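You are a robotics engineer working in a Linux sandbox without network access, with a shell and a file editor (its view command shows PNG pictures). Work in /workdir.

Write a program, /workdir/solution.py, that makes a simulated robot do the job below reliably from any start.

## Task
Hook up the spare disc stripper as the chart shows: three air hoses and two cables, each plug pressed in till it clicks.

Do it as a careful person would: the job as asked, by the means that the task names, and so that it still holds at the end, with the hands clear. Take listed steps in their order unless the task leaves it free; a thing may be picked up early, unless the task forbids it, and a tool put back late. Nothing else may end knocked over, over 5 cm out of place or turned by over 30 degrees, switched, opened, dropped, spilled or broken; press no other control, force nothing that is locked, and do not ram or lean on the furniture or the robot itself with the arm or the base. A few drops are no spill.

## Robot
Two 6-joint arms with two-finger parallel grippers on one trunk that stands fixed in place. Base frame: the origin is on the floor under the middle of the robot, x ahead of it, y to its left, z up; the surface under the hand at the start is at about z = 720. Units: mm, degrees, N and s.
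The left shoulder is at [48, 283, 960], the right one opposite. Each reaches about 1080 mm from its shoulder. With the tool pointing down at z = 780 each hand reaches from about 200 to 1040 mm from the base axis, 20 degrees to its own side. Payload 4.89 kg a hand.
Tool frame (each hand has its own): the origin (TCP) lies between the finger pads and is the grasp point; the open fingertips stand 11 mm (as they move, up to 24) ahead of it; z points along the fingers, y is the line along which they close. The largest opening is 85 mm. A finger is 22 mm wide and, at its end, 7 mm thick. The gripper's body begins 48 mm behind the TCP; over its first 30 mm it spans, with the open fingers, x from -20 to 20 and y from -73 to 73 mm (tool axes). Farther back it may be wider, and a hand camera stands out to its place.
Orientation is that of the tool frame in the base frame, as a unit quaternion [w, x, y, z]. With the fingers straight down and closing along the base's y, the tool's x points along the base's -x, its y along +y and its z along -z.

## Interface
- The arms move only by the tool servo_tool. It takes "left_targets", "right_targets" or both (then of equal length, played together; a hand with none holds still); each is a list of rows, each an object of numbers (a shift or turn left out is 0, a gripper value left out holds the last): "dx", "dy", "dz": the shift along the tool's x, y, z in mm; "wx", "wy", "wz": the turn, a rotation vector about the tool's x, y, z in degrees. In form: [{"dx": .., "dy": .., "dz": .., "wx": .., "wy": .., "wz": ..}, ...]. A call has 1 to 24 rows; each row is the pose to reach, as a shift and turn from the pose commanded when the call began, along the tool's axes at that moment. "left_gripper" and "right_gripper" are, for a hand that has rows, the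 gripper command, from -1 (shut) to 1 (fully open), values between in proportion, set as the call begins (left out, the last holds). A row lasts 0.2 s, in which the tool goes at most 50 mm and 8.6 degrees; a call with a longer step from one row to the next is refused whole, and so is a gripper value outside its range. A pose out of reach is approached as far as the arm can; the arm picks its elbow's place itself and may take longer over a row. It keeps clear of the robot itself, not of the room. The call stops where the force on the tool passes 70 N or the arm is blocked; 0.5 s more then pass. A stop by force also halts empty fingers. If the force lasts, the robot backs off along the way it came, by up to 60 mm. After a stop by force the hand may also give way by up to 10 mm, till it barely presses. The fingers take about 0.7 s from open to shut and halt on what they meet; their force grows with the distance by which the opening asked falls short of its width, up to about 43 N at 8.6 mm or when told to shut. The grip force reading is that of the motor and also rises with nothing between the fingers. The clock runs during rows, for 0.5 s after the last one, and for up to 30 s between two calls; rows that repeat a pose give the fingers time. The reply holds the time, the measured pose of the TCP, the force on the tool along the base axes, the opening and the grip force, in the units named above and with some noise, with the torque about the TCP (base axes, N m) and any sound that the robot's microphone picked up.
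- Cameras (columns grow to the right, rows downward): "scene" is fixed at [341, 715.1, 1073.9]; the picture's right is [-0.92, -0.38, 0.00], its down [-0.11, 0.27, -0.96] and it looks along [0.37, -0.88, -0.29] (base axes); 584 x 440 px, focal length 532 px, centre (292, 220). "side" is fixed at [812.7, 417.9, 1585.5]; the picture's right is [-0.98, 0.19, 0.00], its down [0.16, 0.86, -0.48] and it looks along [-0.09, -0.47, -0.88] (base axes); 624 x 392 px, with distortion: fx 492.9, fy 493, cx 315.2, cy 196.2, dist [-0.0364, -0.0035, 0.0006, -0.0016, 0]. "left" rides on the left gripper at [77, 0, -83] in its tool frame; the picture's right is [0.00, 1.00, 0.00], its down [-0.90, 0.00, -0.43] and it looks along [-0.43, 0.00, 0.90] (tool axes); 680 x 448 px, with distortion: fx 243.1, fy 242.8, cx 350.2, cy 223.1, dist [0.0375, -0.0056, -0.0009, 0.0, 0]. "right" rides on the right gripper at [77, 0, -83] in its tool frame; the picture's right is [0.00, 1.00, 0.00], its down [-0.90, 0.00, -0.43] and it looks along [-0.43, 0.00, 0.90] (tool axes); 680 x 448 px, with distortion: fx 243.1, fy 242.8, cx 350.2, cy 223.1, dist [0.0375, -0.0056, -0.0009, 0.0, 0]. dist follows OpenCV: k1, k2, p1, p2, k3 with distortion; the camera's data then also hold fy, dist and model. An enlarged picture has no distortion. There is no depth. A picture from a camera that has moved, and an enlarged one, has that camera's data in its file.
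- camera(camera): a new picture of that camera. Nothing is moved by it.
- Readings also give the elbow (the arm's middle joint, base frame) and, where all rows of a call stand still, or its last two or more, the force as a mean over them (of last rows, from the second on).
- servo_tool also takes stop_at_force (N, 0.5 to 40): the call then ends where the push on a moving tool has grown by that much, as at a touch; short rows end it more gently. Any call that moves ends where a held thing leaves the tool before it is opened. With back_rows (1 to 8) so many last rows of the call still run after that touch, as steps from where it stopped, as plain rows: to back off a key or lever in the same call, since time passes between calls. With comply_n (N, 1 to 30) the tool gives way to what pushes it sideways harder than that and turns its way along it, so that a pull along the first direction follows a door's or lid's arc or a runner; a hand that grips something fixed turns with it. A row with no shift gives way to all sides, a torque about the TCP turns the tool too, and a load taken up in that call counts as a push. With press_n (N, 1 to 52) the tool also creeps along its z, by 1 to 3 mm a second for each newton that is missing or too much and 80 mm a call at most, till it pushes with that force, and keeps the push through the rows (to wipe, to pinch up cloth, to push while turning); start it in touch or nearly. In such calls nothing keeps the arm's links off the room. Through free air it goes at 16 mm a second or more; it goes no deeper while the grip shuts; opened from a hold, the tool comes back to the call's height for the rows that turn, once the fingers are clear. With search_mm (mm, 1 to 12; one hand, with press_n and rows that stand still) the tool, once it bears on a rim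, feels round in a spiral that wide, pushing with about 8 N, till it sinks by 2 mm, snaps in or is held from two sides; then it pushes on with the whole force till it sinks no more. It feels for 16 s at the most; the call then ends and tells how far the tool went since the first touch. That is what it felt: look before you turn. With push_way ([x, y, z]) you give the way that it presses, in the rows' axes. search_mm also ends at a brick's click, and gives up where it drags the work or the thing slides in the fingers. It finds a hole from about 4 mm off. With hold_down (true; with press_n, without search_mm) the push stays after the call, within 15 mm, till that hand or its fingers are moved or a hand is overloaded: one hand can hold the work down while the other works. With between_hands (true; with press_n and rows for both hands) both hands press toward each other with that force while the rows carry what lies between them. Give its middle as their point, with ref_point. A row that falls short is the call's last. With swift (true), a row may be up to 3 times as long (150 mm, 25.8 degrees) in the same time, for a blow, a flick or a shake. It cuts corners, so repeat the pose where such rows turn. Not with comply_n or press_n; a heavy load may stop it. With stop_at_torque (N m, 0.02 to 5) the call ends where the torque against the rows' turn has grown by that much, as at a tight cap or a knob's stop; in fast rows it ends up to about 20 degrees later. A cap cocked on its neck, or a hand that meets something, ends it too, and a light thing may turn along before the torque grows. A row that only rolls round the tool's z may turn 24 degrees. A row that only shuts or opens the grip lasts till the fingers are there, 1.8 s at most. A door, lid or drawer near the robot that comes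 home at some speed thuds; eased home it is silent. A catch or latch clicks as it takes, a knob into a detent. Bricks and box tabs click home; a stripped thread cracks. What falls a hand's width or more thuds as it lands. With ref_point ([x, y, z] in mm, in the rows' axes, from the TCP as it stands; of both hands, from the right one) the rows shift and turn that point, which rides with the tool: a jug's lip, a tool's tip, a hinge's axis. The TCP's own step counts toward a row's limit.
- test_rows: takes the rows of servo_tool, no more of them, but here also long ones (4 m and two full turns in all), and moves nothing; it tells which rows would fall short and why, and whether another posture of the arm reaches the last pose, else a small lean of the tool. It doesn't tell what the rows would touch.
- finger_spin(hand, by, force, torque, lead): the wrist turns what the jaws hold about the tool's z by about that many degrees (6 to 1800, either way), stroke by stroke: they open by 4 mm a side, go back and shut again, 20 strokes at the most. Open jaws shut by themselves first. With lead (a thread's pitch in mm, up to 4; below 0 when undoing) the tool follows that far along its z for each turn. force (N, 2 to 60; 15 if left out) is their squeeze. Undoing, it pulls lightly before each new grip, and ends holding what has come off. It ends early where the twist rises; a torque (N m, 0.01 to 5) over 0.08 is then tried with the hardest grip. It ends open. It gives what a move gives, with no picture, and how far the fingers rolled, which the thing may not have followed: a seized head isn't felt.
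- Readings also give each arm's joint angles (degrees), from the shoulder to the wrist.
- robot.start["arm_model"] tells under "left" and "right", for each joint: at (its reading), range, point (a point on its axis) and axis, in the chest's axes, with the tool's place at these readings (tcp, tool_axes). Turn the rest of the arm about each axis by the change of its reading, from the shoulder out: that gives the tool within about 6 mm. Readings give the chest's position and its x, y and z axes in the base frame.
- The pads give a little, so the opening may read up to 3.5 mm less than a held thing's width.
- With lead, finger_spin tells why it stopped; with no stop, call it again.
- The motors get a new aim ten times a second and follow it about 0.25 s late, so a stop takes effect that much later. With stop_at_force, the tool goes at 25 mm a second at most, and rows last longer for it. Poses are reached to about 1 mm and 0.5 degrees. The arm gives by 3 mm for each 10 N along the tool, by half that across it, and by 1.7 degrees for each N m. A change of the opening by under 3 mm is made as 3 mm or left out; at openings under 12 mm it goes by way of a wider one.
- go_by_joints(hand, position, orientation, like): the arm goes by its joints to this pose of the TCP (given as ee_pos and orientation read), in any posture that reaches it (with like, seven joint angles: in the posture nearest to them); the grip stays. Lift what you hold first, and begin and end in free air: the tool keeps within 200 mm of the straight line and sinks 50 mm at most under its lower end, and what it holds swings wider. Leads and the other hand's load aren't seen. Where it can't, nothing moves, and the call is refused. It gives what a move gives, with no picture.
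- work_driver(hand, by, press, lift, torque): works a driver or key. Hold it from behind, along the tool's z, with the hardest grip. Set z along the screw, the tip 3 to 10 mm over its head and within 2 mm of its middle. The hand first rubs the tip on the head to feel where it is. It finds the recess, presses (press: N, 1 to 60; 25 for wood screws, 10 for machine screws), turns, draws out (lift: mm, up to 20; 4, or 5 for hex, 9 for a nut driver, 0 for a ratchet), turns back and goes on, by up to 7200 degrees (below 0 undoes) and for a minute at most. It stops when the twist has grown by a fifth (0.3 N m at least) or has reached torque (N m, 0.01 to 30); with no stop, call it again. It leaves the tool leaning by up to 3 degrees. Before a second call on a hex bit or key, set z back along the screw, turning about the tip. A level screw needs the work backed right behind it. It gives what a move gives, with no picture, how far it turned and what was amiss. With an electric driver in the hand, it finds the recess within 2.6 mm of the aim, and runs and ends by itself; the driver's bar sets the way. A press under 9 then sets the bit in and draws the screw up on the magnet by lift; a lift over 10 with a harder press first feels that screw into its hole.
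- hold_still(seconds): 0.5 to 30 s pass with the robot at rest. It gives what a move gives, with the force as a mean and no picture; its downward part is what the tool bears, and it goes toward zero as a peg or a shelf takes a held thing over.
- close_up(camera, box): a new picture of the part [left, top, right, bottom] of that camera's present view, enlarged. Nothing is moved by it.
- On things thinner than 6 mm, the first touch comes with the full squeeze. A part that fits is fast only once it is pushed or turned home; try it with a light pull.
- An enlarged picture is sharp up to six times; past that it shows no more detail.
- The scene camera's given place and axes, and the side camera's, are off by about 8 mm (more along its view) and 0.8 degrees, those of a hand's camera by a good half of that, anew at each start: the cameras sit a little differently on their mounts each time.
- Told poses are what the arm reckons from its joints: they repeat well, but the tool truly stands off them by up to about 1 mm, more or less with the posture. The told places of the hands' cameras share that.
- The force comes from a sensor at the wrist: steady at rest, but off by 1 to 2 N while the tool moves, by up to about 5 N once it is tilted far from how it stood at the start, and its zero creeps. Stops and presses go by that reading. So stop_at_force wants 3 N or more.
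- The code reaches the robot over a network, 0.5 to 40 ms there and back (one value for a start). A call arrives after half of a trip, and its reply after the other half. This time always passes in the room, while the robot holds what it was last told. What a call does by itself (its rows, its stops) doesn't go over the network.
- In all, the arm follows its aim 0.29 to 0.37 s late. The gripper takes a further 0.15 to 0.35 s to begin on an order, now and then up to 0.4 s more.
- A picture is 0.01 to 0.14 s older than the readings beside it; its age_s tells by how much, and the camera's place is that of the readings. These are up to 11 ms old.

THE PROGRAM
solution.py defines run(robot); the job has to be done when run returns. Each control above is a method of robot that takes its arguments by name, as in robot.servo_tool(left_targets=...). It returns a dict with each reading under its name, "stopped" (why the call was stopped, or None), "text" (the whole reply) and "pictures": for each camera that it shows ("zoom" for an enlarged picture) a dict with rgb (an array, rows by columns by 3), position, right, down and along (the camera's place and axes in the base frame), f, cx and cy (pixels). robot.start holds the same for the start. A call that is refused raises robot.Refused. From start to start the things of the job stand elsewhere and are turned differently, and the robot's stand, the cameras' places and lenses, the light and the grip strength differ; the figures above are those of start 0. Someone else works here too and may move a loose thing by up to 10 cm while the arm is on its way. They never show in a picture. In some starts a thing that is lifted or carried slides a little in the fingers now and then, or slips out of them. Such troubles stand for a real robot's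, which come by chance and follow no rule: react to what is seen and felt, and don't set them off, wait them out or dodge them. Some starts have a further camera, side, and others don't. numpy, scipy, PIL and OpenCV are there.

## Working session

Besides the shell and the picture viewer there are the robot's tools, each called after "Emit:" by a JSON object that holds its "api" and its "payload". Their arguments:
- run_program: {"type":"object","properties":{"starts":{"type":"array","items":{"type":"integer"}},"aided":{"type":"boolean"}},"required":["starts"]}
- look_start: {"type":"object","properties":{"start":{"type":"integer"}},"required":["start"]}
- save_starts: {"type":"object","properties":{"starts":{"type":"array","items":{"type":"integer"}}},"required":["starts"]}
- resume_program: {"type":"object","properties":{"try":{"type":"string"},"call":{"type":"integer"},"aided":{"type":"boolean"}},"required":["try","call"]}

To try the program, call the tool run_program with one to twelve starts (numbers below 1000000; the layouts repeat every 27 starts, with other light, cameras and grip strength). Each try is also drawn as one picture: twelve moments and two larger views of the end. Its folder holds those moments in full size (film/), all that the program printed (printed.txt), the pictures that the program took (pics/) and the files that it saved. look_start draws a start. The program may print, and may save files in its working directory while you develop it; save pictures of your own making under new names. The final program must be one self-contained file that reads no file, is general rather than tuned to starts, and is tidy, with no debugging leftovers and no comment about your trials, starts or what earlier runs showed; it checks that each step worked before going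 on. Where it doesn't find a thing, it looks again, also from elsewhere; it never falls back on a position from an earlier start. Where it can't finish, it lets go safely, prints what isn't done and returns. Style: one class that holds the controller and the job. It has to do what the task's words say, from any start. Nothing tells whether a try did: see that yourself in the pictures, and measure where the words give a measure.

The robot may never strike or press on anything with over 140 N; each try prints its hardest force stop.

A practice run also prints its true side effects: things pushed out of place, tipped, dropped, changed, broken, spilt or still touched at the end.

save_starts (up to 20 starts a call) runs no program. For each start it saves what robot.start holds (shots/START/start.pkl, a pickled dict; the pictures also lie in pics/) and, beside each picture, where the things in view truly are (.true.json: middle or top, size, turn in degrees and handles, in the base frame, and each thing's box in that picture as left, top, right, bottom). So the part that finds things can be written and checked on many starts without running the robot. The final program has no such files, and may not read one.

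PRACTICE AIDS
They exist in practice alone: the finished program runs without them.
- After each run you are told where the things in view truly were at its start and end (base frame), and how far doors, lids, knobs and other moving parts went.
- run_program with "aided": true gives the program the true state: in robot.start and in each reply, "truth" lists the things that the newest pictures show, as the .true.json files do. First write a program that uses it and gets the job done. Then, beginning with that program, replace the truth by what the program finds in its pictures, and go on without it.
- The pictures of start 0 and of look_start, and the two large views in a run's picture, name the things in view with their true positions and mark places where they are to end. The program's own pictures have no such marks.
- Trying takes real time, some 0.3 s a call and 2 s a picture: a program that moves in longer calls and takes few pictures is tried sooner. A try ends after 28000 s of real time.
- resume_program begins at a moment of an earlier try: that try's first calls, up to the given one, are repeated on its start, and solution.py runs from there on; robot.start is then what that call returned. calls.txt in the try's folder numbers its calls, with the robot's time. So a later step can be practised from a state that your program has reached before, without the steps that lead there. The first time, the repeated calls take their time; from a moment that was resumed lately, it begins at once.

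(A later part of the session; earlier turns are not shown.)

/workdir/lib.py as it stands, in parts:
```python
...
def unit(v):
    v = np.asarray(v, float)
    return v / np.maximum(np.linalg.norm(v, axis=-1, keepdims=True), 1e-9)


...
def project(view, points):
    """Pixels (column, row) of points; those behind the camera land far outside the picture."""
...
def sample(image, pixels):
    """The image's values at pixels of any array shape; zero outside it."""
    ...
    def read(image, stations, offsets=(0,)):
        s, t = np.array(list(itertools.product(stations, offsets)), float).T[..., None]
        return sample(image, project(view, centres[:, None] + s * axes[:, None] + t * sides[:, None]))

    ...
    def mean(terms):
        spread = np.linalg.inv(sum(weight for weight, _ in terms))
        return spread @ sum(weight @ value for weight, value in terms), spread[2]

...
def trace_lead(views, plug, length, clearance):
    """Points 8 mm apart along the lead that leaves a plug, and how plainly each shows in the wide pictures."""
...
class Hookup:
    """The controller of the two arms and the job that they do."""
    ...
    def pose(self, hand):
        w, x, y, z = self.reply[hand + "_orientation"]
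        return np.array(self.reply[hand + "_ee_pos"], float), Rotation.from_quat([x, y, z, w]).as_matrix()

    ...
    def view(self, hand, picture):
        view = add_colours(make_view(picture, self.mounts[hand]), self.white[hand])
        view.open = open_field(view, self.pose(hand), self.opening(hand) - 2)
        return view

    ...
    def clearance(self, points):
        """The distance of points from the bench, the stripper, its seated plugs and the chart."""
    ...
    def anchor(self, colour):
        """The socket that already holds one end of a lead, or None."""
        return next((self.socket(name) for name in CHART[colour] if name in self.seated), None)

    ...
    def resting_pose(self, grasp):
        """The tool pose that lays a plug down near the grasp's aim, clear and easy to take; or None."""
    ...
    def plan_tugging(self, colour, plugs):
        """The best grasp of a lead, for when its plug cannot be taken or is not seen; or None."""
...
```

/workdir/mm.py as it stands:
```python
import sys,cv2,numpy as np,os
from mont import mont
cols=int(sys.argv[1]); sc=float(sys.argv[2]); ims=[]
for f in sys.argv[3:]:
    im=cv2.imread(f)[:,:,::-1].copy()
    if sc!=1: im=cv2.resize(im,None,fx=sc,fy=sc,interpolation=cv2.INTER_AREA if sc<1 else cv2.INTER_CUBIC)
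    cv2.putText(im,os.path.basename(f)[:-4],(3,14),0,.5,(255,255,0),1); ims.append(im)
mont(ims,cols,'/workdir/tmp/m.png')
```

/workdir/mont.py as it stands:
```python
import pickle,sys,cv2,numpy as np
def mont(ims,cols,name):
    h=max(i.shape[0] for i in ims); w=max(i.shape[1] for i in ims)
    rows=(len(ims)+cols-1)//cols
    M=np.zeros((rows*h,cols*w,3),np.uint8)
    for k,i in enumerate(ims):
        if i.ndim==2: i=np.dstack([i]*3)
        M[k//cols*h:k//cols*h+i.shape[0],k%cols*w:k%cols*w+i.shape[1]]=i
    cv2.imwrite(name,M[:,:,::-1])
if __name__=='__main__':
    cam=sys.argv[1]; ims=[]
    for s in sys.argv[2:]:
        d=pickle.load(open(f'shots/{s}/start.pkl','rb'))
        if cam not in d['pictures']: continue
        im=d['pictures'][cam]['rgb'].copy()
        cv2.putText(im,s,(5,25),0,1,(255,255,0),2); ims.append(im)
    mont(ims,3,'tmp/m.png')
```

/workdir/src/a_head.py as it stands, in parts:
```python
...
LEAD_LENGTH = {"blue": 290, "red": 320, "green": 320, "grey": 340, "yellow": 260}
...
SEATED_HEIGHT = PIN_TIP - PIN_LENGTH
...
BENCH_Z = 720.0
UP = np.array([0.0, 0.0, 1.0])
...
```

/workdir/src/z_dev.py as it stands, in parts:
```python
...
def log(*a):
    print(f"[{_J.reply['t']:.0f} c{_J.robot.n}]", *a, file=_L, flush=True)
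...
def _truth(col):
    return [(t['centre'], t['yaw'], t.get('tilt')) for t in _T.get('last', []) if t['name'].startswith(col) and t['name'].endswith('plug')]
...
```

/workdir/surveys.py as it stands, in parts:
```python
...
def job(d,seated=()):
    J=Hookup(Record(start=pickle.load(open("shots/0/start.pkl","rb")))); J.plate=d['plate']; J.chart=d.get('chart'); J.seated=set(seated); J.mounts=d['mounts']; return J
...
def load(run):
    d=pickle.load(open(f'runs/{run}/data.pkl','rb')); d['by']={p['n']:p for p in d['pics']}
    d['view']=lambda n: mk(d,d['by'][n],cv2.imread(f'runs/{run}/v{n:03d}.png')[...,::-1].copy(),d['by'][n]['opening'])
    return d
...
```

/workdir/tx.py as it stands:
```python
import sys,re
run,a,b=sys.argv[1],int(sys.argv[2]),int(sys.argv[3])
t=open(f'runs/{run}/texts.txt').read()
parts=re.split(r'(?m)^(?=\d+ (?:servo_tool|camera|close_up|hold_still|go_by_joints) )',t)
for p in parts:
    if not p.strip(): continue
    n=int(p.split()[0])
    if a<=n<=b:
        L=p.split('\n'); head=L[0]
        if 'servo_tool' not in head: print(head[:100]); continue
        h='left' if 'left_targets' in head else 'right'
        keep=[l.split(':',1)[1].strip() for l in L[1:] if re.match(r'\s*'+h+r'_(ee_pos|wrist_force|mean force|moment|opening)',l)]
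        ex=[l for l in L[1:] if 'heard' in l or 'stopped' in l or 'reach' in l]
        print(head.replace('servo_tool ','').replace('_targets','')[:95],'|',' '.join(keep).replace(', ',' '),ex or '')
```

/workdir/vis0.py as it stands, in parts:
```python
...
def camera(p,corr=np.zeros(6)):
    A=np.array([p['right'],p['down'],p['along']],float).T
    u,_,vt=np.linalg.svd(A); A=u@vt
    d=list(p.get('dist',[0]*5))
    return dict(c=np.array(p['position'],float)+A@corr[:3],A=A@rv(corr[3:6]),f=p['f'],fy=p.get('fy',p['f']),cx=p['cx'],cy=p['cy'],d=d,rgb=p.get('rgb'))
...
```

```bash
cd /workdir && sed -n 33,35p runs/017_start23/calls.txt | cut -c1-400; ls runs/017_start23 | grep -v "^v\|state"; python3 tx.py 017_start22 31 37; grep look_in_hand runs/017_start22/log.txt | head -2
```

```text
33 41.8 s close_up
34 47.7 s servo_tool
35 49.6 s servo_tool
calls.txt
data.pkl
film
film.png
log.txt
pics
printed.txt
solution.py
texts.txt
31 {'left': (3, [0]), 'left_gripper': -1.0}  | [578.6 83.6 746.5] [0.6 -1.5 0.6] [0.39 -1.53 0.75] [0.09 0.04 0.01] 15.7 
32 {'left': (5, [31.7, -0.2, -31.9, 0.0, 0.0, 0.0])}  | [578.5 83.7 791.7] [0.0 -1.5 0.2] [0.12 -0.02 -0.07] 15.7 
33 close_up {'camera': 'left', 'box': [252, 202, 413, 309]} 
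34 {'left': (24, [173.6, 38.8, 61.9, 2.3, -68.1, -93.9])}  | [615.5 250.9 870.4] [-0.5 0.1 0.7] [-0.06 0.05 -0.01] 15.7 
35 {'left': (7, [8.4, 1.7, 73.7, -1.6, -2.3, -1.6])}  | [658.8 250.6 809.1] [0.1 0.3 0.6] [-0.1 0.13 -0.05] 15.7 
36 close_up {'camera': 'left', 'box': [250, 202, 412, 309]} 
37 {'left': (6, [12.5, -1.1, 10.2, -0.2, -2.2, -0.8])}  | [656.5 249.5 793.7] [0.1 0.9 0.9] [0.06 0.87 1.06] [-0.15 0.11 -0.1] 15.7 
[44 c33] look_in_hand [ 2.2 -0.6 26.8] lean 44.2 open 15.7 base [577.6 104.2 774.2] tilt 89.0 TRUE [([578.0, 103.0, 773.0], 0.0, 90), ([585.0, -233.0, 728.0], 1.0, 90)] (0.3s)
[52 c36] look_in_hand [ 0.7  0.6 26.6] lean 46.2 open 15.7 base [676.8 251.2 789.5] tilt 2.2 TRUE [([677.0, 251.0, 790.0], 1.0, 2), ([487.0, 185.0, 645.0], -170.0, 7)] (0.3s)
```

```bash
cd /workdir && cat > dev.cfg <<'E'
_old=Hookup.servo
def _cut(self,**a):
    if self.robot.n==33:
        pickle.dump(a,open('rows.pkl','wb'))
        a['left_targets']=a['left_targets'][:_K]
        _old(self,**a)
        for i in range(8):
            r=self.robot.camera(camera='scene'); cv2.imwrite(f'g{i:02d}.png',r['pictures']['scene']['rgb'][...,::-1]); log(self.pose('left')[0],_truth('blue')); time.sleep(0.1)
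        raise ValueError
    return _old(self,**a)
Hookup.servo=_cut
_K=12
E
```

```text
(no output)
```

Emit:
{"api": "run_program", "payload": {"starts": [22,23], "aided": true}}

```text
start 22: the program ran to its end; ended at 48 s after 42 calls; force stops 0; side effects: sr blue a is still touched; picture: runs/021_start22/film.png
truly, at the start (base frame, mm): blue hose middle [580.0, -67.0, 723.0]; blue hose plug middle [579.0, 103.0, 728.0], turned 0.0 degrees; blue hose plug middle [581.0, -237.0, 728.0], turned -179.0 degrees; red hose middle [789.0, -6.0, 723.0]; red hose plug middle [791.0, 179.0, 728.0], turned 180.0 degrees; red hose plug middle [787.0, -191.0, 728.0], turned -2.0 degrees; green hose middle [829.0, 123.0, 723.0]; green hose plug middle [822.0, 308.0, 728.0], turned -177.0 degrees; green hose plug middle [835.0, -61.0, 728.0], turned -177.0 degrees; grey cable middle [852.0, -21.0, 723.0]; grey cable plug middle [863.0, 174.0, 728.0], turned 178.0 degrees; grey cable plug middle [839.0, -215.0, 728.0], turned -179.0 degrees; yellow cable middle [918.0, 29.0, 723.0]; yellow cable plug middle [908.0, 184.0, 728.0], turned -174.0 degrees; yellow cable plug middle [928.0, -125.0, 728.0], turned -5.0 degrees
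truly, at the end (base frame, mm): blue hose middle [585.0, 74.0, 788.0]; blue hose plug middle [574.0, 213.0, 844.0], turned -59.0 degrees; blue hose plug middle [560.0, -76.0, 728.0], turned -99.0 degrees; red hose middle [789.0, -6.0, 723.0]; red hose plug middle [791.0, 179.0, 728.0], turned 180.0 degrees; red hose plug middle [787.0, -191.0, 728.0], turned -2.0 degrees; green hose middle [829.0, 123.0, 723.0]; green hose plug middle [822.0, 308.0, 728.0], turned -177.0 degrees; green hose plug middle [835.0, -61.0, 728.0], turned -177.0 degrees; grey cable middle [852.0, -21.0, 723.0]; grey cable plug middle [863.0, 174.0, 728.0], turned 178.0 degrees; grey cable plug middle [839.0, -215.0, 728.0], turned -179.0 degrees; yellow cable middle [918.0, 29.0, 723.0]; yellow cable plug middle [908.0, 184.0, 728.0], turned -174.0 degrees; yellow cable plug middle [928.0, -125.0, 728.0], turned -5.0 degrees
CRASH .pose(hand), *goals], step)}, **options)
           ~~~~~~~~~~~^^^^^^^^^^^^^^^^^^^^^^^^^^^^^^^^^^^^^^^^^^^^^^^^^^^^^^^^^^^^^^^^^
  File "solution.py", line 792, in follow
    if not self.servo(**rows, **options):
           ~~~~~~~~~~^^^^^^^^^^^^^^^^^^^
  File "<string>", line 9, in _cut
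ValueError

start 23: the program ran to its end; ended at 48 s after 42 calls; force stops 0; side effects: sr blue a is still touched; picture: runs/021_start23/film.png
truly, at the start (base frame, mm): blue hose middle [581.0, -21.0, 723.0]; blue hose plug middle [564.0, 149.0, 728.0], turned 5.0 degrees; blue hose plug middle [596.0, -190.0, 728.0], turned -174.0 degrees; red hose middle [786.0, -64.0, 723.0]; red hose plug middle [789.0, 121.0, 728.0], turned 179.0 degrees; red hose plug middle [783.0, -249.0, 728.0], turned -2.0 degrees; green hose middle [830.0, -133.0, 723.0]; green hose plug middle [819.0, 52.0, 728.0], turned -176.0 degrees; green hose plug middle [840.0, -318.0, 728.0], turned -176.0 degrees; grey cable middle [875.0, -43.0, 723.0]; grey cable plug middle [862.0, 151.0, 728.0], turned -175.0 degrees; grey cable plug middle [887.0, -238.0, 728.0], turned -171.0 degrees; yellow cable middle [923.0, 94.0, 723.0]; yellow cable plug middle [924.0, 249.0, 728.0], turned -178.0 degrees; yellow cable plug middle [923.0, -61.0, 728.0], turned -9.0 degrees
truly, at the end (base frame, mm): blue hose middle [599.0, 59.0, 789.0]; blue hose plug middle [564.0, 190.0, 843.0], turned -51.0 degrees; blue hose plug middle [602.0, -92.0, 728.0], turned -43.0 degrees; red hose middle [786.0, -64.0, 723.0]; red hose plug middle [789.0, 121.0, 728.0], turned 179.0 degrees; red hose plug middle [783.0, -249.0, 728.0], turned -2.0 degrees; green hose middle [830.0, -133.0, 723.0]; green hose plug middle [819.0, 52.0, 728.0], turned -176.0 degrees; green hose plug middle [840.0, -318.0, 728.0], turned -176.0 degrees; grey cable middle [875.0, -43.0, 723.0]; grey cable plug middle [862.0, 151.0, 728.0], turned -175.0 degrees; grey cable plug middle [887.0, -238.0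, 728.0], turned -171.0 degrees; yellow cable middle [923.0, 94.0, 723.0]; yellow cable plug middle [924.0, 249.0, 728.0], turned -178.0 degrees; yellow cable plug middle [923.0, -61.0, 728.0], turned -9.0 degrees
CRASH .pose(hand), *goals], step)}, **options)
           ~~~~~~~~~~~^^^^^^^^^^^^^^^^^^^^^^^^^^^^^^^^^^^^^^^^^^^^^^^^^^^^^^^^^^^^^^^^^
  File "solution.py", line 792, in follow
    if not self.servo(**rows, **options):
           ~~~~~~~~~~^^^^^^^^^^^^^^^^^^^
  File "<string>", line 9, in _cut
ValueError
```

```bash
cd /workdir && for s in 22 23; do grep -A9 look_in_hand runs/021_start$s/log.txt | cut -c1-200; done
```

```text
[43 c33] look_in_hand [ 3.2 -0.7 27.1] lean 43.7 open 15.7 base [577.2 104.4 774.2] tilt 88.8 TRUE [([578.0, 103.0, 773.0], 8.0, 90), ([596.0, -230.0, 728.0], -102.0, 90)] (0.4s)
[46 c35] [578.3 205.7 870.2] [([574.0, 213.0, 845.0], -59.0, 61), ([560.0, -77.0, 728.0], -78.0, 90)]
[46 c36] [578.3 205.7 870.2] [([574.0, 213.0, 844.0], -59.0, 61), ([560.0, -77.0, 728.0], -114.0, 90)]
[46 c37] [578.3 205.7 870.2] [([574.0, 213.0, 844.0], -59.0, 62), ([560.0, -77.0, 728.0], -117.0, 90)]
[46 c38] [578.3 205.7 870.2] [([574.0, 213.0, 844.0], -59.0, 62), ([560.0, -76.0, 728.0], -146.0, 90)]
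[46 c39] [578.3 205.7 870.2] [([574.0, 213.0, 844.0], -59.0, 62), ([560.0, -76.0, 728.0], -152.0, 90)]
[46 c40] [578.3 205.7 870.2] [([574.0, 213.0, 844.0], -59.0, 62), ([560.0, -76.0, 728.0], -117.0, 90)]
[46 c41] [578.3 205.7 870.2] [([574.0, 213.0, 844.0], -59.0, 62), ([560.0, -76.0, 728.0], -105.0, 90)]
[46 c42] [578.3 205.7 870.2] [([574.0, 213.0, 844.0], -59.0, 62), ([560.0, -76.0, 728.0], -99.0, 89)]
[46 c42] Traceback (most recent call last):
[43 c33] look_in_hand [ 1.5  0.3 26.8] lean 44.5 open 15.7 base [564.4 148.1 773.4] tilt 89.7 TRUE [([564.0, 149.0, 773.0], 18.0, 90), ([608.0, -182.0, 728.0], 3.0, 90)] (0.4s)
[47 c35] [567.6 185.3 869.8] [([564.0, 191.0, 843.0], -51.0, 56), ([599.0, -96.0, 728.0], -127.0, 90)]
[47 c36] [567.6 185.3 869.8] [([564.0, 190.0, 843.0], -51.0, 56), ([599.0, -96.0, 728.0], -138.0, 88)]
[47 c37] [567.6 185.3 869.8] [([564.0, 191.0, 843.0], -51.0, 56), ([598.0, -93.0, 728.0], -149.0, 88)]
[47 c38] [567.6 185.3 869.8] [([564.0, 190.0, 843.0], -51.0, 56), ([599.0, -93.0, 728.0], -149.0, 88)]
[47 c39] [567.6 185.3 869.8] [([564.0, 190.0, 843.0], -51.0, 56), ([601.0, -93.0, 728.0], -134.0, 88)]
[47 c40] [567.6 185.3 869.8] [([564.0, 190.0, 843.0], -51.0, 56), ([602.0, -92.0, 728.0], -40.0, 88)]
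[47 c41] [567.6 185.3 869.8] [([564.0, 190.0, 843.0], -51.0, 56), ([602.0, -92.0, 728.0], -38.0, 88)]
[47 c42] [567.6 185.3 869.8] [([564.0, 190.0, 843.0], -51.0, 56), ([602.0, -92.0, 728.0], -44.0, 88)]
[47 c42] Traceback (most recent call last):
```

```bash
cd /workdir && ls runs/019_start23/film runs/020_start23/film runs/021_start23/film runs/017_start22/film | tr '\n' ' '; cut -c1-30 runs/021_start23/calls.txt | sed -n 24,36p | tr '\n' ';'; python3 mm.py 4 0.55 runs/017_start2[23]/v03[36].png runs/017_start{5,7,11,15}/v036.png
```

```text
runs/017_start22/film: 00_0s.png 01_28s.png 02_56s.png 03_85s.png 04_110s.png 05_139s.png 06_177s.png 07_221s.png 08_277s.png 09_368s.png 10_454s.png 11_551s.png  runs/019_start23/film: 00_42s.png 01_46s.png 02_46s.png 03_46s.png 04_47s.png 05_47s.png 06_47s.png 07_47s.png 08_47s.png 09_47s.png 10_48s.png 11_48s.png  runs/020_start23/film: 00_42s.png 01_48s.png 02_48s.png 03_48s.png 04_48s.png 05_48s.png 06_48s.png 07_48s.png 08_48s.png 09_48s.png 10_48s.png 11_48s.png  runs/021_start23/film: 00_0s.png 01_5s.png 02_22s.png 03_28s.png 04_42s.png 05_47s.png 06_47s.png 07_47s.png 08_48s.png 09_48s.png 10_48s.png 11_48s.png 24 29.1 s close_up;25 32.1 s servo_tool;26 36.4 s servo_tool;27 36.5 s close_up;28 37.8 s servo_tool;29 39.7 s servo_tool;30 39.7 s close_up;31 41.6 s servo_tool;32 43.4 s servo_tool;33 43.4 s close_up;34 46.9 s servo_tool;35 47.0 s camera;36 47.1 s camera;[ WARN:0@0.058] global loadsave.cpp:275 findDecoder imread_('runs/017_start7/v036.png'): can't open/read file: check file path/integrity
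Traceback (most recent call last):
  File "/workdir/mm.py", line 5, in <module>
    im=cv2.imread(f)[:,:,::-1].copy()
       ~~~~~~~~~~~~~^^^^^^^^^^
TypeError: 'NoneType' object is not subscriptable
```

View /workdir/tmp/m.png

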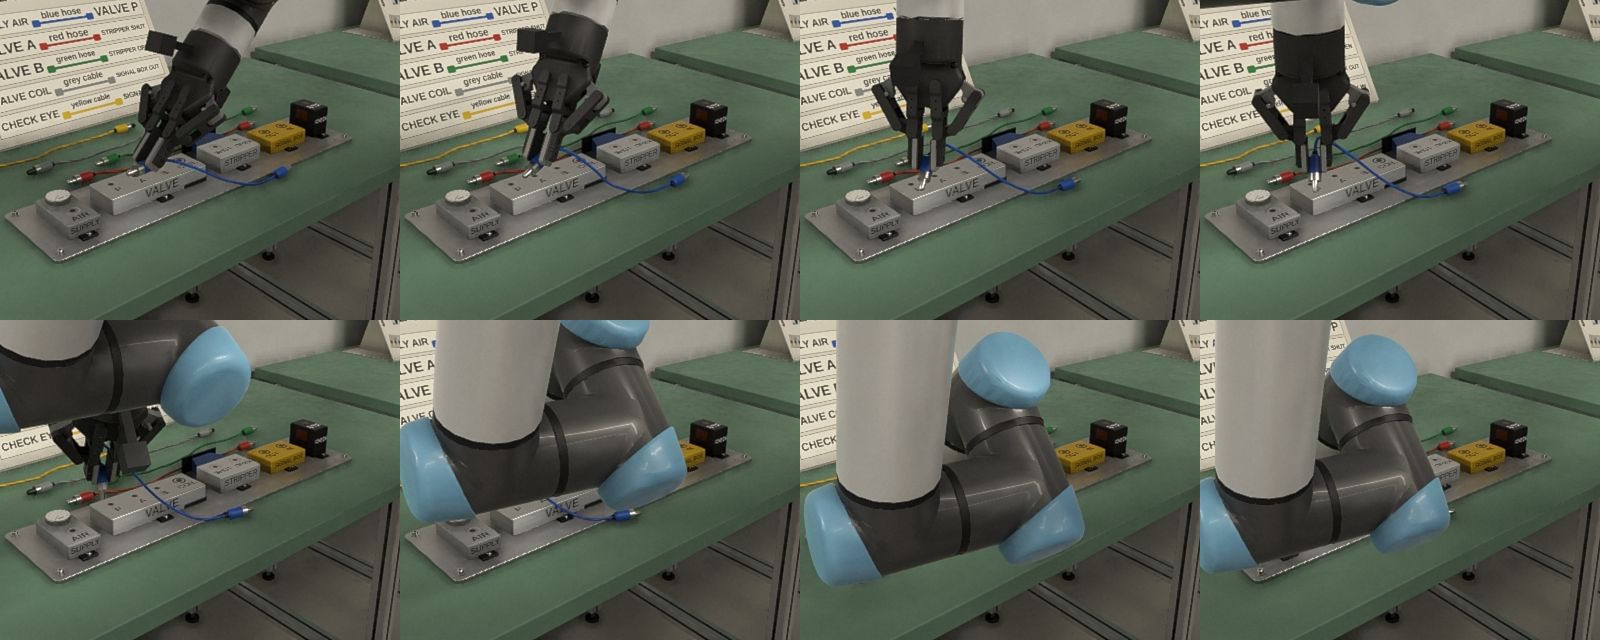

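```bash
cd /workdir && : > dev.cfg && cat > t12.py <<'E'
from surveys import *
import sys,time
from mont import mont
np.set_printoptions(suppress=True,precision=1,linewidth=200)
run,c,col,k=sys.argv[1],int(sys.argv[2]),sys.argv[3],int(sys.argv[4])
d=load(run); ns=[n for n,p in d['by'].items() if 'dist' in p and n<=c][-k:]
J=job(d,d['by'][ns[0]]['seated']); J.views=[d['view'](n) for n in ns]
root=Record(colour=col,centre=J.anchor(col)+SEATED_HEIGHT*UP,axis=-UP)
pts,pl=trace_lead(J.views,root,LEAD_LENGTH[col],J.clearance)
print(np.c_[pts,pl*10][::2])
ims=[]
for v in J.views:
    im=v.rgb.copy()
    for p in project(v,pts): cv2.circle(im,tuple(np.rint(p).astype(int).tolist()),1,(255,0,255),-1)
    ims.append(im)
mont([cv2.resize(i,None,fx=.75,fy=.75) for i in ims[::2]],3,'tmp/m.png')
g=J.plan_tugging(col,[]); print(g and (g.plug,g.overhang,J.resting_pose(g)))
E
python3 t12.py 017_start23 111 blue 10
```

```text
[[676.1 199.1 784.3   5.6]
 [676.  194.  799.5   4.9]
 [669.2 190.5 813.4   4.9]
 [658.8 194.2 824.8   3.9]
 [647.8 196.2 836.2   3.9]
 [635.3 198.2 845.9  -0.8]
 [620.3 200.7 850.5  -1.2]
 [604.6 202.3 853.3  -1.3]
 [588.6 202.5 853.5  -1.3]
 [572.7 202.  853.2  -1.3]
 [556.7 202.6 852.1  -1.3]
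 [541.1 203.  848.7  -1.3]
 [526.6 204.1 842.3  -1.2]
 [514.4 206.1 832.1  -1.1]
 [503.7 208.1 820.4  -1. ]
 [494.  209.3 807.7  -0.9]
 [483.8 209.4 795.4  -0.8]
 [474.  209.8 782.8  -0.6]
 [464.2 211.  770.2  -0.5]]
None
```

View /workdir/tmp/m.png

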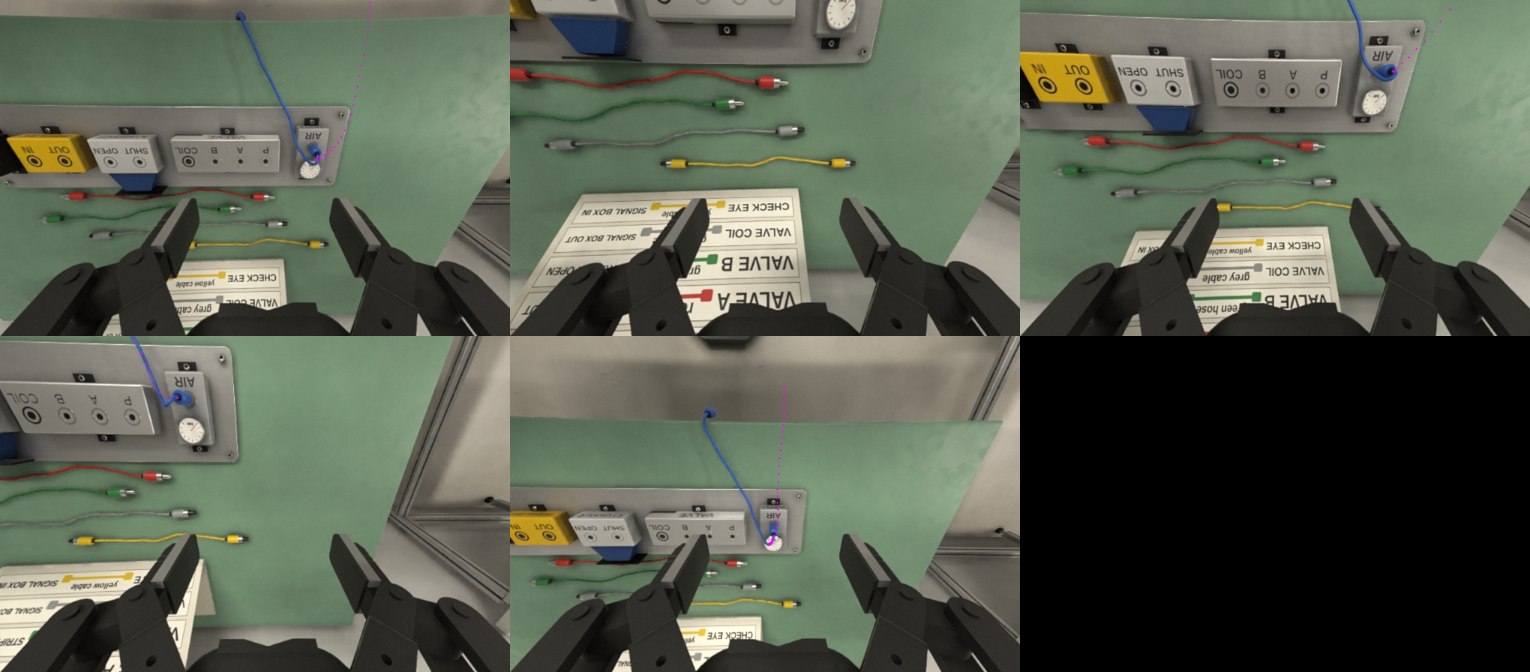

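```bash
cd /workdir && R=runs/017_start18; ls $R/v16* $R/v19* | tr '\n' ' '; grep "find_plugs grey" $R/log.txt | head -1; python3 mm.py 4 0.56 $R/v159.png $R/v163.png $R/v166.png $R/v193.png $R/v196.png runs/017_start21/v077.png runs/017_start21/v118.png  runs/017_start26/v256.png; grep -B3 "insert False" runs/017_start25/log.txt | cut -c1-200; python3 ins.py 017_start25 | head -3
```

```text
runs/017_start18/v160.png runs/017_start18/v163.png runs/017_start18/v166.png runs/017_start18/v190.png runs/017_start18/v193.png runs/017_start18/v196.png [513 c317] find_plugs grey 2 ['[ 846.9 -169.7  727.9] h-78 e0', '[782.9 215.6 727.9] h100 e0'] TRUE [([782.0, 216.0, 728.0], -60.0, 90), ([847.0, -170.0, 728.0], -32.0, 90)] (2.4s)
[84 c59] pick True open 15.2 (0.3s)
[84 c60] look_in_hand [ 2.1 -1.  27.7] lean 42.9 open 15.2 base [581.1   4.  773.5] tilt 88.0 TRUE [([676.0, 250.0, 757.0], 3.0, 0), ([580.0, 5.0, 773.0], 159.0, 87)] (0.3s)
[91 c63] look_in_hand [ 0.9 -0.1 28.2] lean 43.4 open 15.2 base [700.7 174.8 795.6] tilt 0.4 TRUE [([676.0, 250.0, 757.0], 3.0, 0), ([700.0, 175.0, 795.0], 166.0, 0)] (0.3s)
[103 c70] insert False off [-0.5 -0.   3.5] (0.0s)
25 AIR  l 9.3/5(-2,-1) 4.5/11(-2,1) 3.7/16(-2,0) -0.4/14(2,-1)* [-0.7 -0.4]
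25 P    l 9.5/5(-1,-1) 4.9/11(-2,1) 4.1/15(-2,1) 3.2/22(-1,-1) 2.9/29(0,0) [-0.5  0. ]
25 P    l 9.3/6(-1,1) 5.1/12(-3,1) 4.4/15(-3,1) 0.3/14(2,0)* [-0.9  0.3]
```

View /workdir/tmp/m.png

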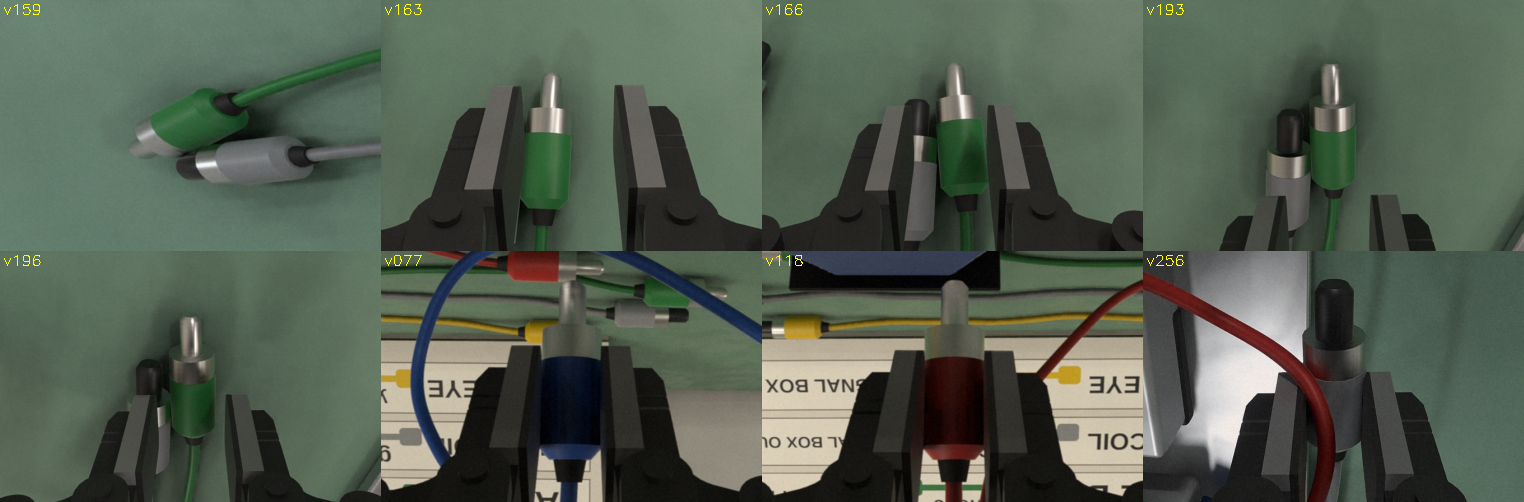

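```bash
cd /workdir && cp -r src src_017 && cat > t13.py <<'E'
from surveys import *
import re,sys,time,lib
from multiprocessing import Pool
def cases():
    out=[]
    for f in sorted(glob.glob('runs/0[01]*/log.txt')):
        run=f.split('/')[1]
        if int(run[:3])<8 or int(run[:3])>17: continue
        try: d=load(run)
        except Exception: continue
        if 'white' not in d: continue
        prev=0
        for l in open(f):
            m=re.match(r'\[\d+ c(\d+)\] (\w+) (\w+) (\w+)',l)
            if not m: continue
            c=int(m[1])
            if m[2]=='find_plugs' and m[4]=='1':
                ns=[n for n,p in d['by'].items() if 'dist' in p and prev<n<=c]
                T=[np.array(t[0]) for t in eval(l.split('TRUE')[1].rsplit('(',1)[0]) if t[2]>4 or t[0][2]<700]
                if len(ns)>=4 and len(T)==1: out.append((run,ns,m[3],T[0]))
            if m[2] in('find_plugs','plan_tugging'): prev=c
    return out
def one(case):
    run,ns,col,T=case; d=load(run)
    J=job(d,d['by'][ns[0]]['seated']); J.views=[d['view'](n) for n in ns]
    if J.anchor(col) is None: return None
    root=Record(colour=col,centre=J.anchor(col)+SEATED_HEIGHT*UP,axis=-UP); r=[]
    for fn in FNS:
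        t=time.process_time(); pts,pl=fn(J.views,root,LEAD_LENGTH[col],J.clearance); e=np.linalg.norm(pts-T,axis=1)
        r.append(f"{e.min():4.0f}@{e.argmin()-len(e):3d} p{np.mean(pl>.2):.2f} {time.process_time()-t:.1f}s")
    return f"{run:12s} {ns[-1]:4d} {len(ns):2d} {col:6s} {str(T):18s} "+' | '.join(r)
exec(open('t13b.py').read())
if __name__=='__main__':
    for s in Pool(4).map(one,cases()):
        if s: print(s)
E
cat > t13b.py <<'E'
def mkfn(sig=(0.2,0.45),bend=0.5,cell=4,keep=1200,low=0.001):
  def trace(views, plug, length, clearance):
    ridges = [cv2.morphologyEx(view.maps[plug.colour], cv2.MORPH_TOPHAT, np.ones((13, 13))) for view in views]
    ridges = [np.dstack([view.open * np.sqrt(cv2.GaussianBlur(ridge, (0, 0), 0.8)), view.open]) for view, ridge in zip(views, ridges)]
    def plainness(points):
        values, seen = np.array([sample(ridge, project(view, points)) for view, ridge in zip(views, ridges)]).T
        return 0.3 * np.sort(values)[:, -2] + 0.7 * values.sum(1) / (seen.sum(1) + 0.5) - low * (points[:, 2] - BENCH_Z)
    random = np.random.default_rng(0)
    paths, scores = (plug.centre - np.outer([19, 27], plug.axis))[None], np.zeros(1)
    for _ in range(int(length / 8)):
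        parents = np.resize(np.arange(len(paths)), 20000)
        before = unit(paths[:, -1] - paths[:, -2])[parents]
        after = unit(before + random.choice(sig,(len(before),1)) * random.normal(size=before.shape))
        points = paths[parents, -1] + 8 * after
        b=np.linalg.norm(after - before,axis=1)
        scores = scores[parents] + plainness(points) - np.minimum(1.5*b*b,bend*b) - (clearance(points) < 0) - (b>0.8)
        order = np.argsort(-scores)
        cells = np.rint(np.c_[points / cell, 2 * after][order]) @ random.random(6)
        kept = order[np.sort(np.unique(cells, return_index=True)[1])[:keep]]
        paths, scores = np.concatenate([paths[parents[kept]], points[kept, None]], 1), scores[kept]
    return paths[0, 1:], plainness(paths[0, 1:])
  return trace
FNS=[trace_lead,mkfn(),mkfn(bend=9),mkfn(bend=0.7,cell=5,keep=2000)]
E
nproc; timeout 550 python3 t13.py
```

```text
2
013_start2    153  4 grey   [855. 310. 728.]     25@ -1 p0.84 0.4s |   26@ -1 p0.84 0.6s |   26@ -1 p0.84 0.7s |   29@ -1 p0.84 0.8s
013_start2    286  6 blue   [510. 277. 728.]    144@-16 p0.62 0.4s |   46@ -1 p0.97 0.7s |  168@-20 p0.81 0.7s |   54@ -1 p0.95 0.7s
013_start2    313  4 blue   [510. 277. 728.]     78@ -1 p0.00 0.3s |  163@-14 p1.00 0.6s |  155@-13 p1.00 0.6s |   30@ -1 p0.97 0.6s
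014_start1    272  4 grey   [916. -18. 728.]     66@ -1 p0.91 0.4s |   68@ -1 p0.93 0.6s |   67@ -1 p0.93 0.7s |   67@ -1 p0.93 0.8s
014_start12   178  4 green  [870.  22. 728.]     25@ -1 p0.88 0.4s |   43@ -1 p0.93 0.8s |  217@-35 p0.54 0.8s |   10@ -1 p0.95 0.8s
014_start12   257  4 grey   [ 781. -181.  728.]   70@ -1 p0.84 0.4s |  105@ -1 p0.93 0.7s |  129@-43 p0.42 0.7s |   51@ -1 p0.91 0.7s
014_start13   340  4 yellow [668. -58. 763.]      7@ -1 p0.82 0.4s |   20@ -1 p1.00 0.7s |  106@ -3 p0.88 0.7s |    4@ -1 p0.91 0.7s
016_start11   176  4 green  [909. 220. 728.]     25@ -1 p0.95 0.4s |   31@ -1 p1.00 0.8s |   27@ -1 p1.00 0.8s |   26@ -1 p0.95 0.8s
016_start11   354 10 yellow [ 933. -261.  730.]  244@-33 p0.00 0.4s |   15@ -1 p0.85 0.8s |   18@ -1 p0.79 0.8s |   12@ -1 p0.85 0.7s
016_start11  3455  4 blue   [778.  96. 728.]     85@-16 p0.76 0.4s |    9@-18 p0.86 0.7s |    9@-18 p0.86 0.7s |   12@-19 p0.86 0.6s
016_start3    311  4 yellow [ 807. -290.  730.]   16@ -1 p0.85 0.3s |   20@ -1 p0.91 0.5s |   23@ -1 p0.88 0.5s |   15@ -1 p0.91 0.5s
016_start5    279  4 green  [789. 124. 728.]     44@ -9 p0.90 0.3s |   44@ -5 p0.95 0.6s |   42@ -9 p0.93 0.7s |   43@ -7 p0.90 0.6s
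016_start6    278  6 yellow [ 828. -395.  742.]  110@-12 p0.88 0.3s |   32@ -1 p1.00 0.6s |   33@ -1 p1.00 0.6s |   30@ -1 p1.00 0.7s
016_start7    225  4 green  [801. -12. 733.]    105@-25 p0.95 0.4s |  110@-23 p0.93 0.8s |  110@-23 p0.95 0.8s |  107@-24 p0.98 0.8s
016_start7    337 10 grey   [749.  74. 734.]     91@-15 p1.00 0.7s |  123@-13 p1.00 1.2s |   80@ -4 p0.98 0.9s |  127@-14 p1.00 0.9s
016_start7    384  8 grey   [749.  74. 734.]     96@ -1 p0.95 0.4s |  127@-14 p0.98 0.8s |   80@ -4 p0.91 1.0s |   92@-10 p0.91 1.2s
016_start7    432 10 grey   [749.  74. 734.]     84@-17 p1.00 0.7s |  127@-14 p1.00 1.3s |   61@ -1 p0.98 1.3s |  160@-13 p0.98 1.0s
016_start7    565  6 red    [699.   9. 740.]     67@-41 p0.95 0.4s |   12@ -4 p0.98 0.7s |    7@ -6 p1.00 0.7s |   51@-13 p0.95 0.7s
016_start7    584  4 red    [699.   9. 740.]     67@-41 p0.46 0.3s |    9@ -1 p0.98 0.6s |   67@-41 p0.90 0.7s |   10@ -5 p0.88 0.8s
016_start7    606  6 red    [670.   7. 739.]     72@-41 p0.90 0.5s |    4@ -3 p1.00 0.9s |    5@ -3 p0.95 0.9s |   72@-41 p0.95 0.9s
016_start7    624  4 red    [800. 121. 728.]     10@-11 p0.71 0.4s |  193@-39 p0.95 0.8s |    7@-10 p0.76 0.8s |  194@-40 p0.90 0.7s
016_start7    692 10 green  [679. -19. 766.]     29@-13 p1.00 0.7s |    2@ -8 p0.93 1.2s |   26@-12 p0.98 1.2s |    1@ -8 p0.93 1.2s
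016_start7    738 10 green  [679. -19. 766.]      4@ -9 p0.93 0.6s |    9@-10 p0.98 1.0s |    5@ -8 p0.90 0.9s |    6@ -8 p0.90 1.1s
016_start7    779 10 green  [679. -22. 766.]     80@-23 p1.00 0.6s |   25@-13 p0.98 0.9s |   25@-11 p0.98 0.9s |   27@-11 p0.93 0.9s
016_start7    825 10 green  [678. -29. 766.]     37@-10 p0.98 0.5s |   36@ -9 p0.93 1.1s |   37@-11 p0.95 1.2s |   35@-11 p0.88 0.9s
016_start7    873 10 green  [678. -29. 766.]     38@-11 p0.98 0.5s |   36@-10 p0.98 0.8s |   38@-10 p0.95 0.8s |   36@-10 p0.90 0.9s
016_start7    898  4 green  [603.  44. 728.]     26@-18 p0.66 0.3s |   25@-18 p0.93 0.6s |   20@ -6 p0.93 0.6s |   17@ -4 p0.95 0.6s
016_start7    934  6 green  [704.  10. 735.]     64@ -1 p1.00 0.4s |   63@ -8 p1.00 0.7s |   52@ -1 p1.00 0.7s |   53@ -1 p1.00 0.8s
017_start18   234  4 green  [ 846. -225.  728.]   23@ -1 p0.95 0.3s |   26@ -1 p0.98 0.5s |   30@ -1 p1.00 0.6s |   26@ -1 p0.98 0.5s
017_start18   267  4 green  [ 774. -202.  728.]   51@ -3 p1.00 0.3s |   52@ -4 p0.98 0.5s |   52@ -3 p1.00 0.5s |   50@ -2 p0.95 0.6s
017_start21   235  4 green  [857. -80. 728.]     19@ -1 p0.98 0.4s |   17@ -1 p1.00 0.7s |   31@ -1 p1.00 0.7s |    9@ -1 p0.95 0.5s
017_start22    68 10 blue   [489. 190. 632.]     89@ -3 p0.54 0.4s |   94@-10 p1.00 0.8s |   95@ -9 p0.97 0.8s |  118@-14 p1.00 0.8s
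017_start22   275  4 grey   [ 786. -259.  728.]   59@ -1 p0.91 0.3s |  154@ -1 p0.88 0.6s |  155@ -1 p0.88 0.6s |  155@ -2 p0.86 0.6s
017_start23    70 10 blue   [492. 163. 635.]     85@ -2 p0.57 0.4s |   86@ -3 p0.78 0.8s |   87@ -2 p0.76 0.9s |   87@ -9 p1.00 0.8s
017_start23   105 10 blue   [493.  86. 658.]    170@ -1 p0.27 0.4s |   73@ -6 p1.00 0.8s |   65@ -1 p0.84 0.8s |   69@ -3 p0.92 0.9s
017_start23   435 10 blue   [493.  86. 658.]    179@ -1 p0.27 0.4s |   67@ -5 p1.00 0.8s |   65@ -1 p0.76 0.9s |   90@-10 p1.00 0.9s
017_start23   473 10 blue   [493.  86. 658.]    147@ -1 p0.27 0.4s |   82@-10 p0.97 0.9s |   63@ -2 p0.89 0.9s |   64@ -3 p0.95 0.9s
017_start23   515 10 blue   [493.  86. 658.]    193@ -1 p0.27 0.4s |   78@ -6 p1.00 0.8s |   63@ -1 p0.76 0.8s |   87@-10 p1.00 0.9s
017_start23   553 10 blue   [493.  86. 658.]    117@ -1 p0.27 0.6s |   81@ -9 p0.97 0.9s |   63@ -1 p0.78 0.8s |   95@-14 p1.00 0.8s
017_start26   119  4 red    [ 799. -187.  728.]    7@ -1 p0.88 0.3s |   18@ -1 p0.98 0.5s |   25@ -1 p0.98 0.6s |   32@ -1 p1.00 0.5s
```

```bash
cd /workdir && python3 - <<'E'
s=open('t13b.py').read()
s=s.replace("scores[parents] + plainness(points) -","scores[parents] + plainness(points)*(((paths[parents, :-1] - points[:, None]) ** 2).sum(2).min(1) > gap ** 2) -").replace("low=0.001)","low=0.001,gap=12)")
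s=s[:s.index('FNS=')]+"FNS=[mkfn(bend=0.7,cell=5,keep=2000),mkfn(bend=9,cell=5,keep=2000),mkfn(bend=0.7,cell=4,keep=2000,low=0.002)]\n"
open('t13b.py','w').write(s)
E
sed -i 's/Pool(4)/Pool(2)/' t13.py; timeout 550 python3 t13.py
```

```text
013_start2    153  4 grey   [855. 310. 728.]     24@ -1 p0.84 1.3s |   28@ -1 p0.84 1.1s |   30@ -1 p0.81 1.1s
013_start2    286  6 blue   [510. 277. 728.]     38@ -1 p1.00 1.0s |   33@ -1 p1.00 1.0s |   49@ -1 p1.00 1.1s
013_start2    313  4 blue   [510. 277. 728.]     33@ -1 p0.97 1.0s |  146@-12 p1.00 0.9s |   31@ -1 p0.95 0.9s
014_start1    272  4 grey   [916. -18. 728.]     68@ -1 p0.93 1.1s |   69@ -1 p0.93 1.2s |   68@ -1 p0.91 1.2s
014_start12   178  4 green  [870.  22. 728.]     35@ -1 p0.88 1.1s |    8@ -1 p0.95 1.1s |   12@ -1 p0.88 1.0s
014_start12   257  4 grey   [ 781. -181.  728.]   53@ -1 p0.91 1.3s |   48@ -1 p0.91 1.2s |   45@ -1 p0.91 1.1s
014_start13   340  4 yellow [668. -58. 763.]      7@ -1 p0.91 0.8s |   10@ -1 p0.94 0.9s |    4@ -1 p0.94 1.0s
016_start11   176  4 green  [909. 220. 728.]     28@ -1 p0.98 1.0s |   27@ -1 p0.98 1.0s |   27@ -1 p0.95 1.1s
016_start11   354 10 yellow [ 933. -261.  730.]   30@ -1 p0.85 1.0s |   17@ -1 p0.85 1.2s |   21@ -1 p0.82 1.2s
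016_start11  3455  4 blue   [778.  96. 728.]      7@ -7 p0.86 0.9s |   14@-20 p0.84 1.0s |    7@-18 p0.86 1.1s
016_start3    311  4 yellow [ 807. -290.  730.]   18@ -1 p0.91 0.8s |   23@ -1 p0.85 0.8s |   15@ -1 p0.88 0.8s
016_start5    279  4 green  [789. 124. 728.]     43@ -9 p0.93 1.0s |   42@-11 p0.88 1.0s |   43@-10 p0.95 1.0s
016_start6    278  6 yellow [ 828. -395.  742.]   32@ -1 p1.00 0.8s |   28@ -1 p1.00 0.8s |   31@ -1 p0.94 1.1s
016_start7    225  4 green  [801. -12. 733.]     96@ -7 p0.95 1.0s |   25@ -8 p0.80 1.0s |   30@ -8 p0.80 1.0s
016_start7    337 10 grey   [749.  74. 734.]    129@-14 p1.00 1.4s |  165@-18 p1.00 1.4s |   80@-16 p0.91 1.5s
016_start7    384  8 grey   [749.  74. 734.]    129@-13 p0.98 1.5s |  135@-13 p0.95 1.3s |   77@ -8 p0.91 1.4s
016_start7    432 10 grey   [749.  74. 734.]    132@-15 p1.00 1.4s |   84@ -5 p0.95 1.4s |   67@-16 p0.93 1.4s
016_start7    565  6 red    [699.   9. 740.]      6@ -3 p1.00 1.1s |    9@ -6 p0.98 1.1s |    9@ -4 p0.98 1.1s
016_start7    584  4 red    [699.   9. 740.]      3@ -2 p0.98 1.0s |    6@ -2 p0.93 1.1s |    8@-15 p0.88 1.1s
016_start7    606  6 red    [670.   7. 739.]      5@ -2 p0.95 1.1s |    7@ -3 p1.00 1.2s |    9@ -1 p0.95 1.3s
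016_start7    624  4 red    [800. 121. 728.]    194@-40 p0.93 1.1s |  194@-40 p0.95 1.0s |  194@-40 p0.88 1.1s
016_start7    692 10 green  [679. -19. 766.]     27@-12 p0.93 1.3s |   26@-12 p0.93 1.5s |   41@-14 p0.93 1.7s
016_start7    738 10 green  [679. -19. 766.]      3@ -7 p0.90 1.5s |    5@ -8 p0.95 1.3s |    4@ -8 p0.88 1.3s
016_start7    779 10 green  [679. -22. 766.]     25@-12 p0.93 1.3s |   24@-12 p1.00 1.3s |   24@-12 p0.93 1.5s
016_start7    825 10 green  [678. -29. 766.]     35@-10 p0.95 1.4s |    9@ -6 p0.98 1.4s |   35@-12 p0.85 1.3s
016_start7    873 10 green  [678. -29. 766.]     35@-10 p1.00 1.4s |   37@ -9 p0.93 1.4s |   34@-11 p0.85 1.4s
016_start7    898  4 green  [603.  44. 728.]      7@ -2 p0.85 1.1s |   29@-18 p0.73 1.1s |    6@ -4 p0.88 1.1s
016_start7    934  6 green  [704.  10. 735.]     42@ -1 p1.00 1.1s |   52@ -1 p1.00 1.1s |   56@ -2 p1.00 1.1s
017_start18   234  4 green  [ 846. -225.  728.]   31@ -1 p1.00 1.0s |   30@ -1 p1.00 1.0s |   28@ -1 p1.00 1.0s
017_start18   267  4 green  [ 774. -202.  728.]   52@ -3 p0.95 1.0s |   53@ -4 p0.93 1.0s |   53@ -2 p1.00 1.0s
017_start21   235  4 green  [857. -80. 728.]     18@ -1 p0.98 1.1s |   10@ -1 p0.90 1.1s |   24@ -1 p0.93 1.1s
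017_start22    68 10 blue   [489. 190. 632.]    106@-11 p1.00 1.2s |   98@-10 p0.92 1.3s |  100@-10 p1.00 1.3s
017_start22   275  4 grey   [ 786. -259.  728.]  155@ -1 p0.91 1.2s |  155@ -1 p0.88 1.1s |  155@ -1 p0.84 1.2s
017_start23    70 10 blue   [492. 163. 635.]     91@-11 p0.97 1.3s |   86@ -5 p0.81 1.3s |   87@ -6 p0.86 1.2s
017_start23   105 10 blue   [493.  86. 658.]     73@ -7 p0.97 1.2s |   76@-10 p0.97 1.3s |   66@ -3 p0.95 1.5s
017_start23   435 10 blue   [493.  86. 658.]     66@ -5 p0.86 1.3s |   87@ -9 p1.00 1.3s |   73@ -8 p1.00 1.3s
017_start23   473 10 blue   [493.  86. 658.]     85@ -9 p1.00 1.3s |   85@ -9 p0.97 1.3s |   78@ -9 p1.00 1.4s
017_start23   515 10 blue   [493.  86. 658.]     66@ -1 p0.97 1.3s |   69@ -6 p0.81 1.3s |   74@ -8 p0.97 1.3s
017_start23   553 10 blue   [493.  86. 658.]     62@ -1 p0.97 1.4s |   67@ -1 p0.92 1.2s |   63@ -2 p0.95 1.3s
017_start26   119  4 red    [ 799. -187.  728.]   49@ -1 p1.00 1.1s |   24@ -1 p1.00 1.1s |   33@ -1 p0.98 1.0s
```

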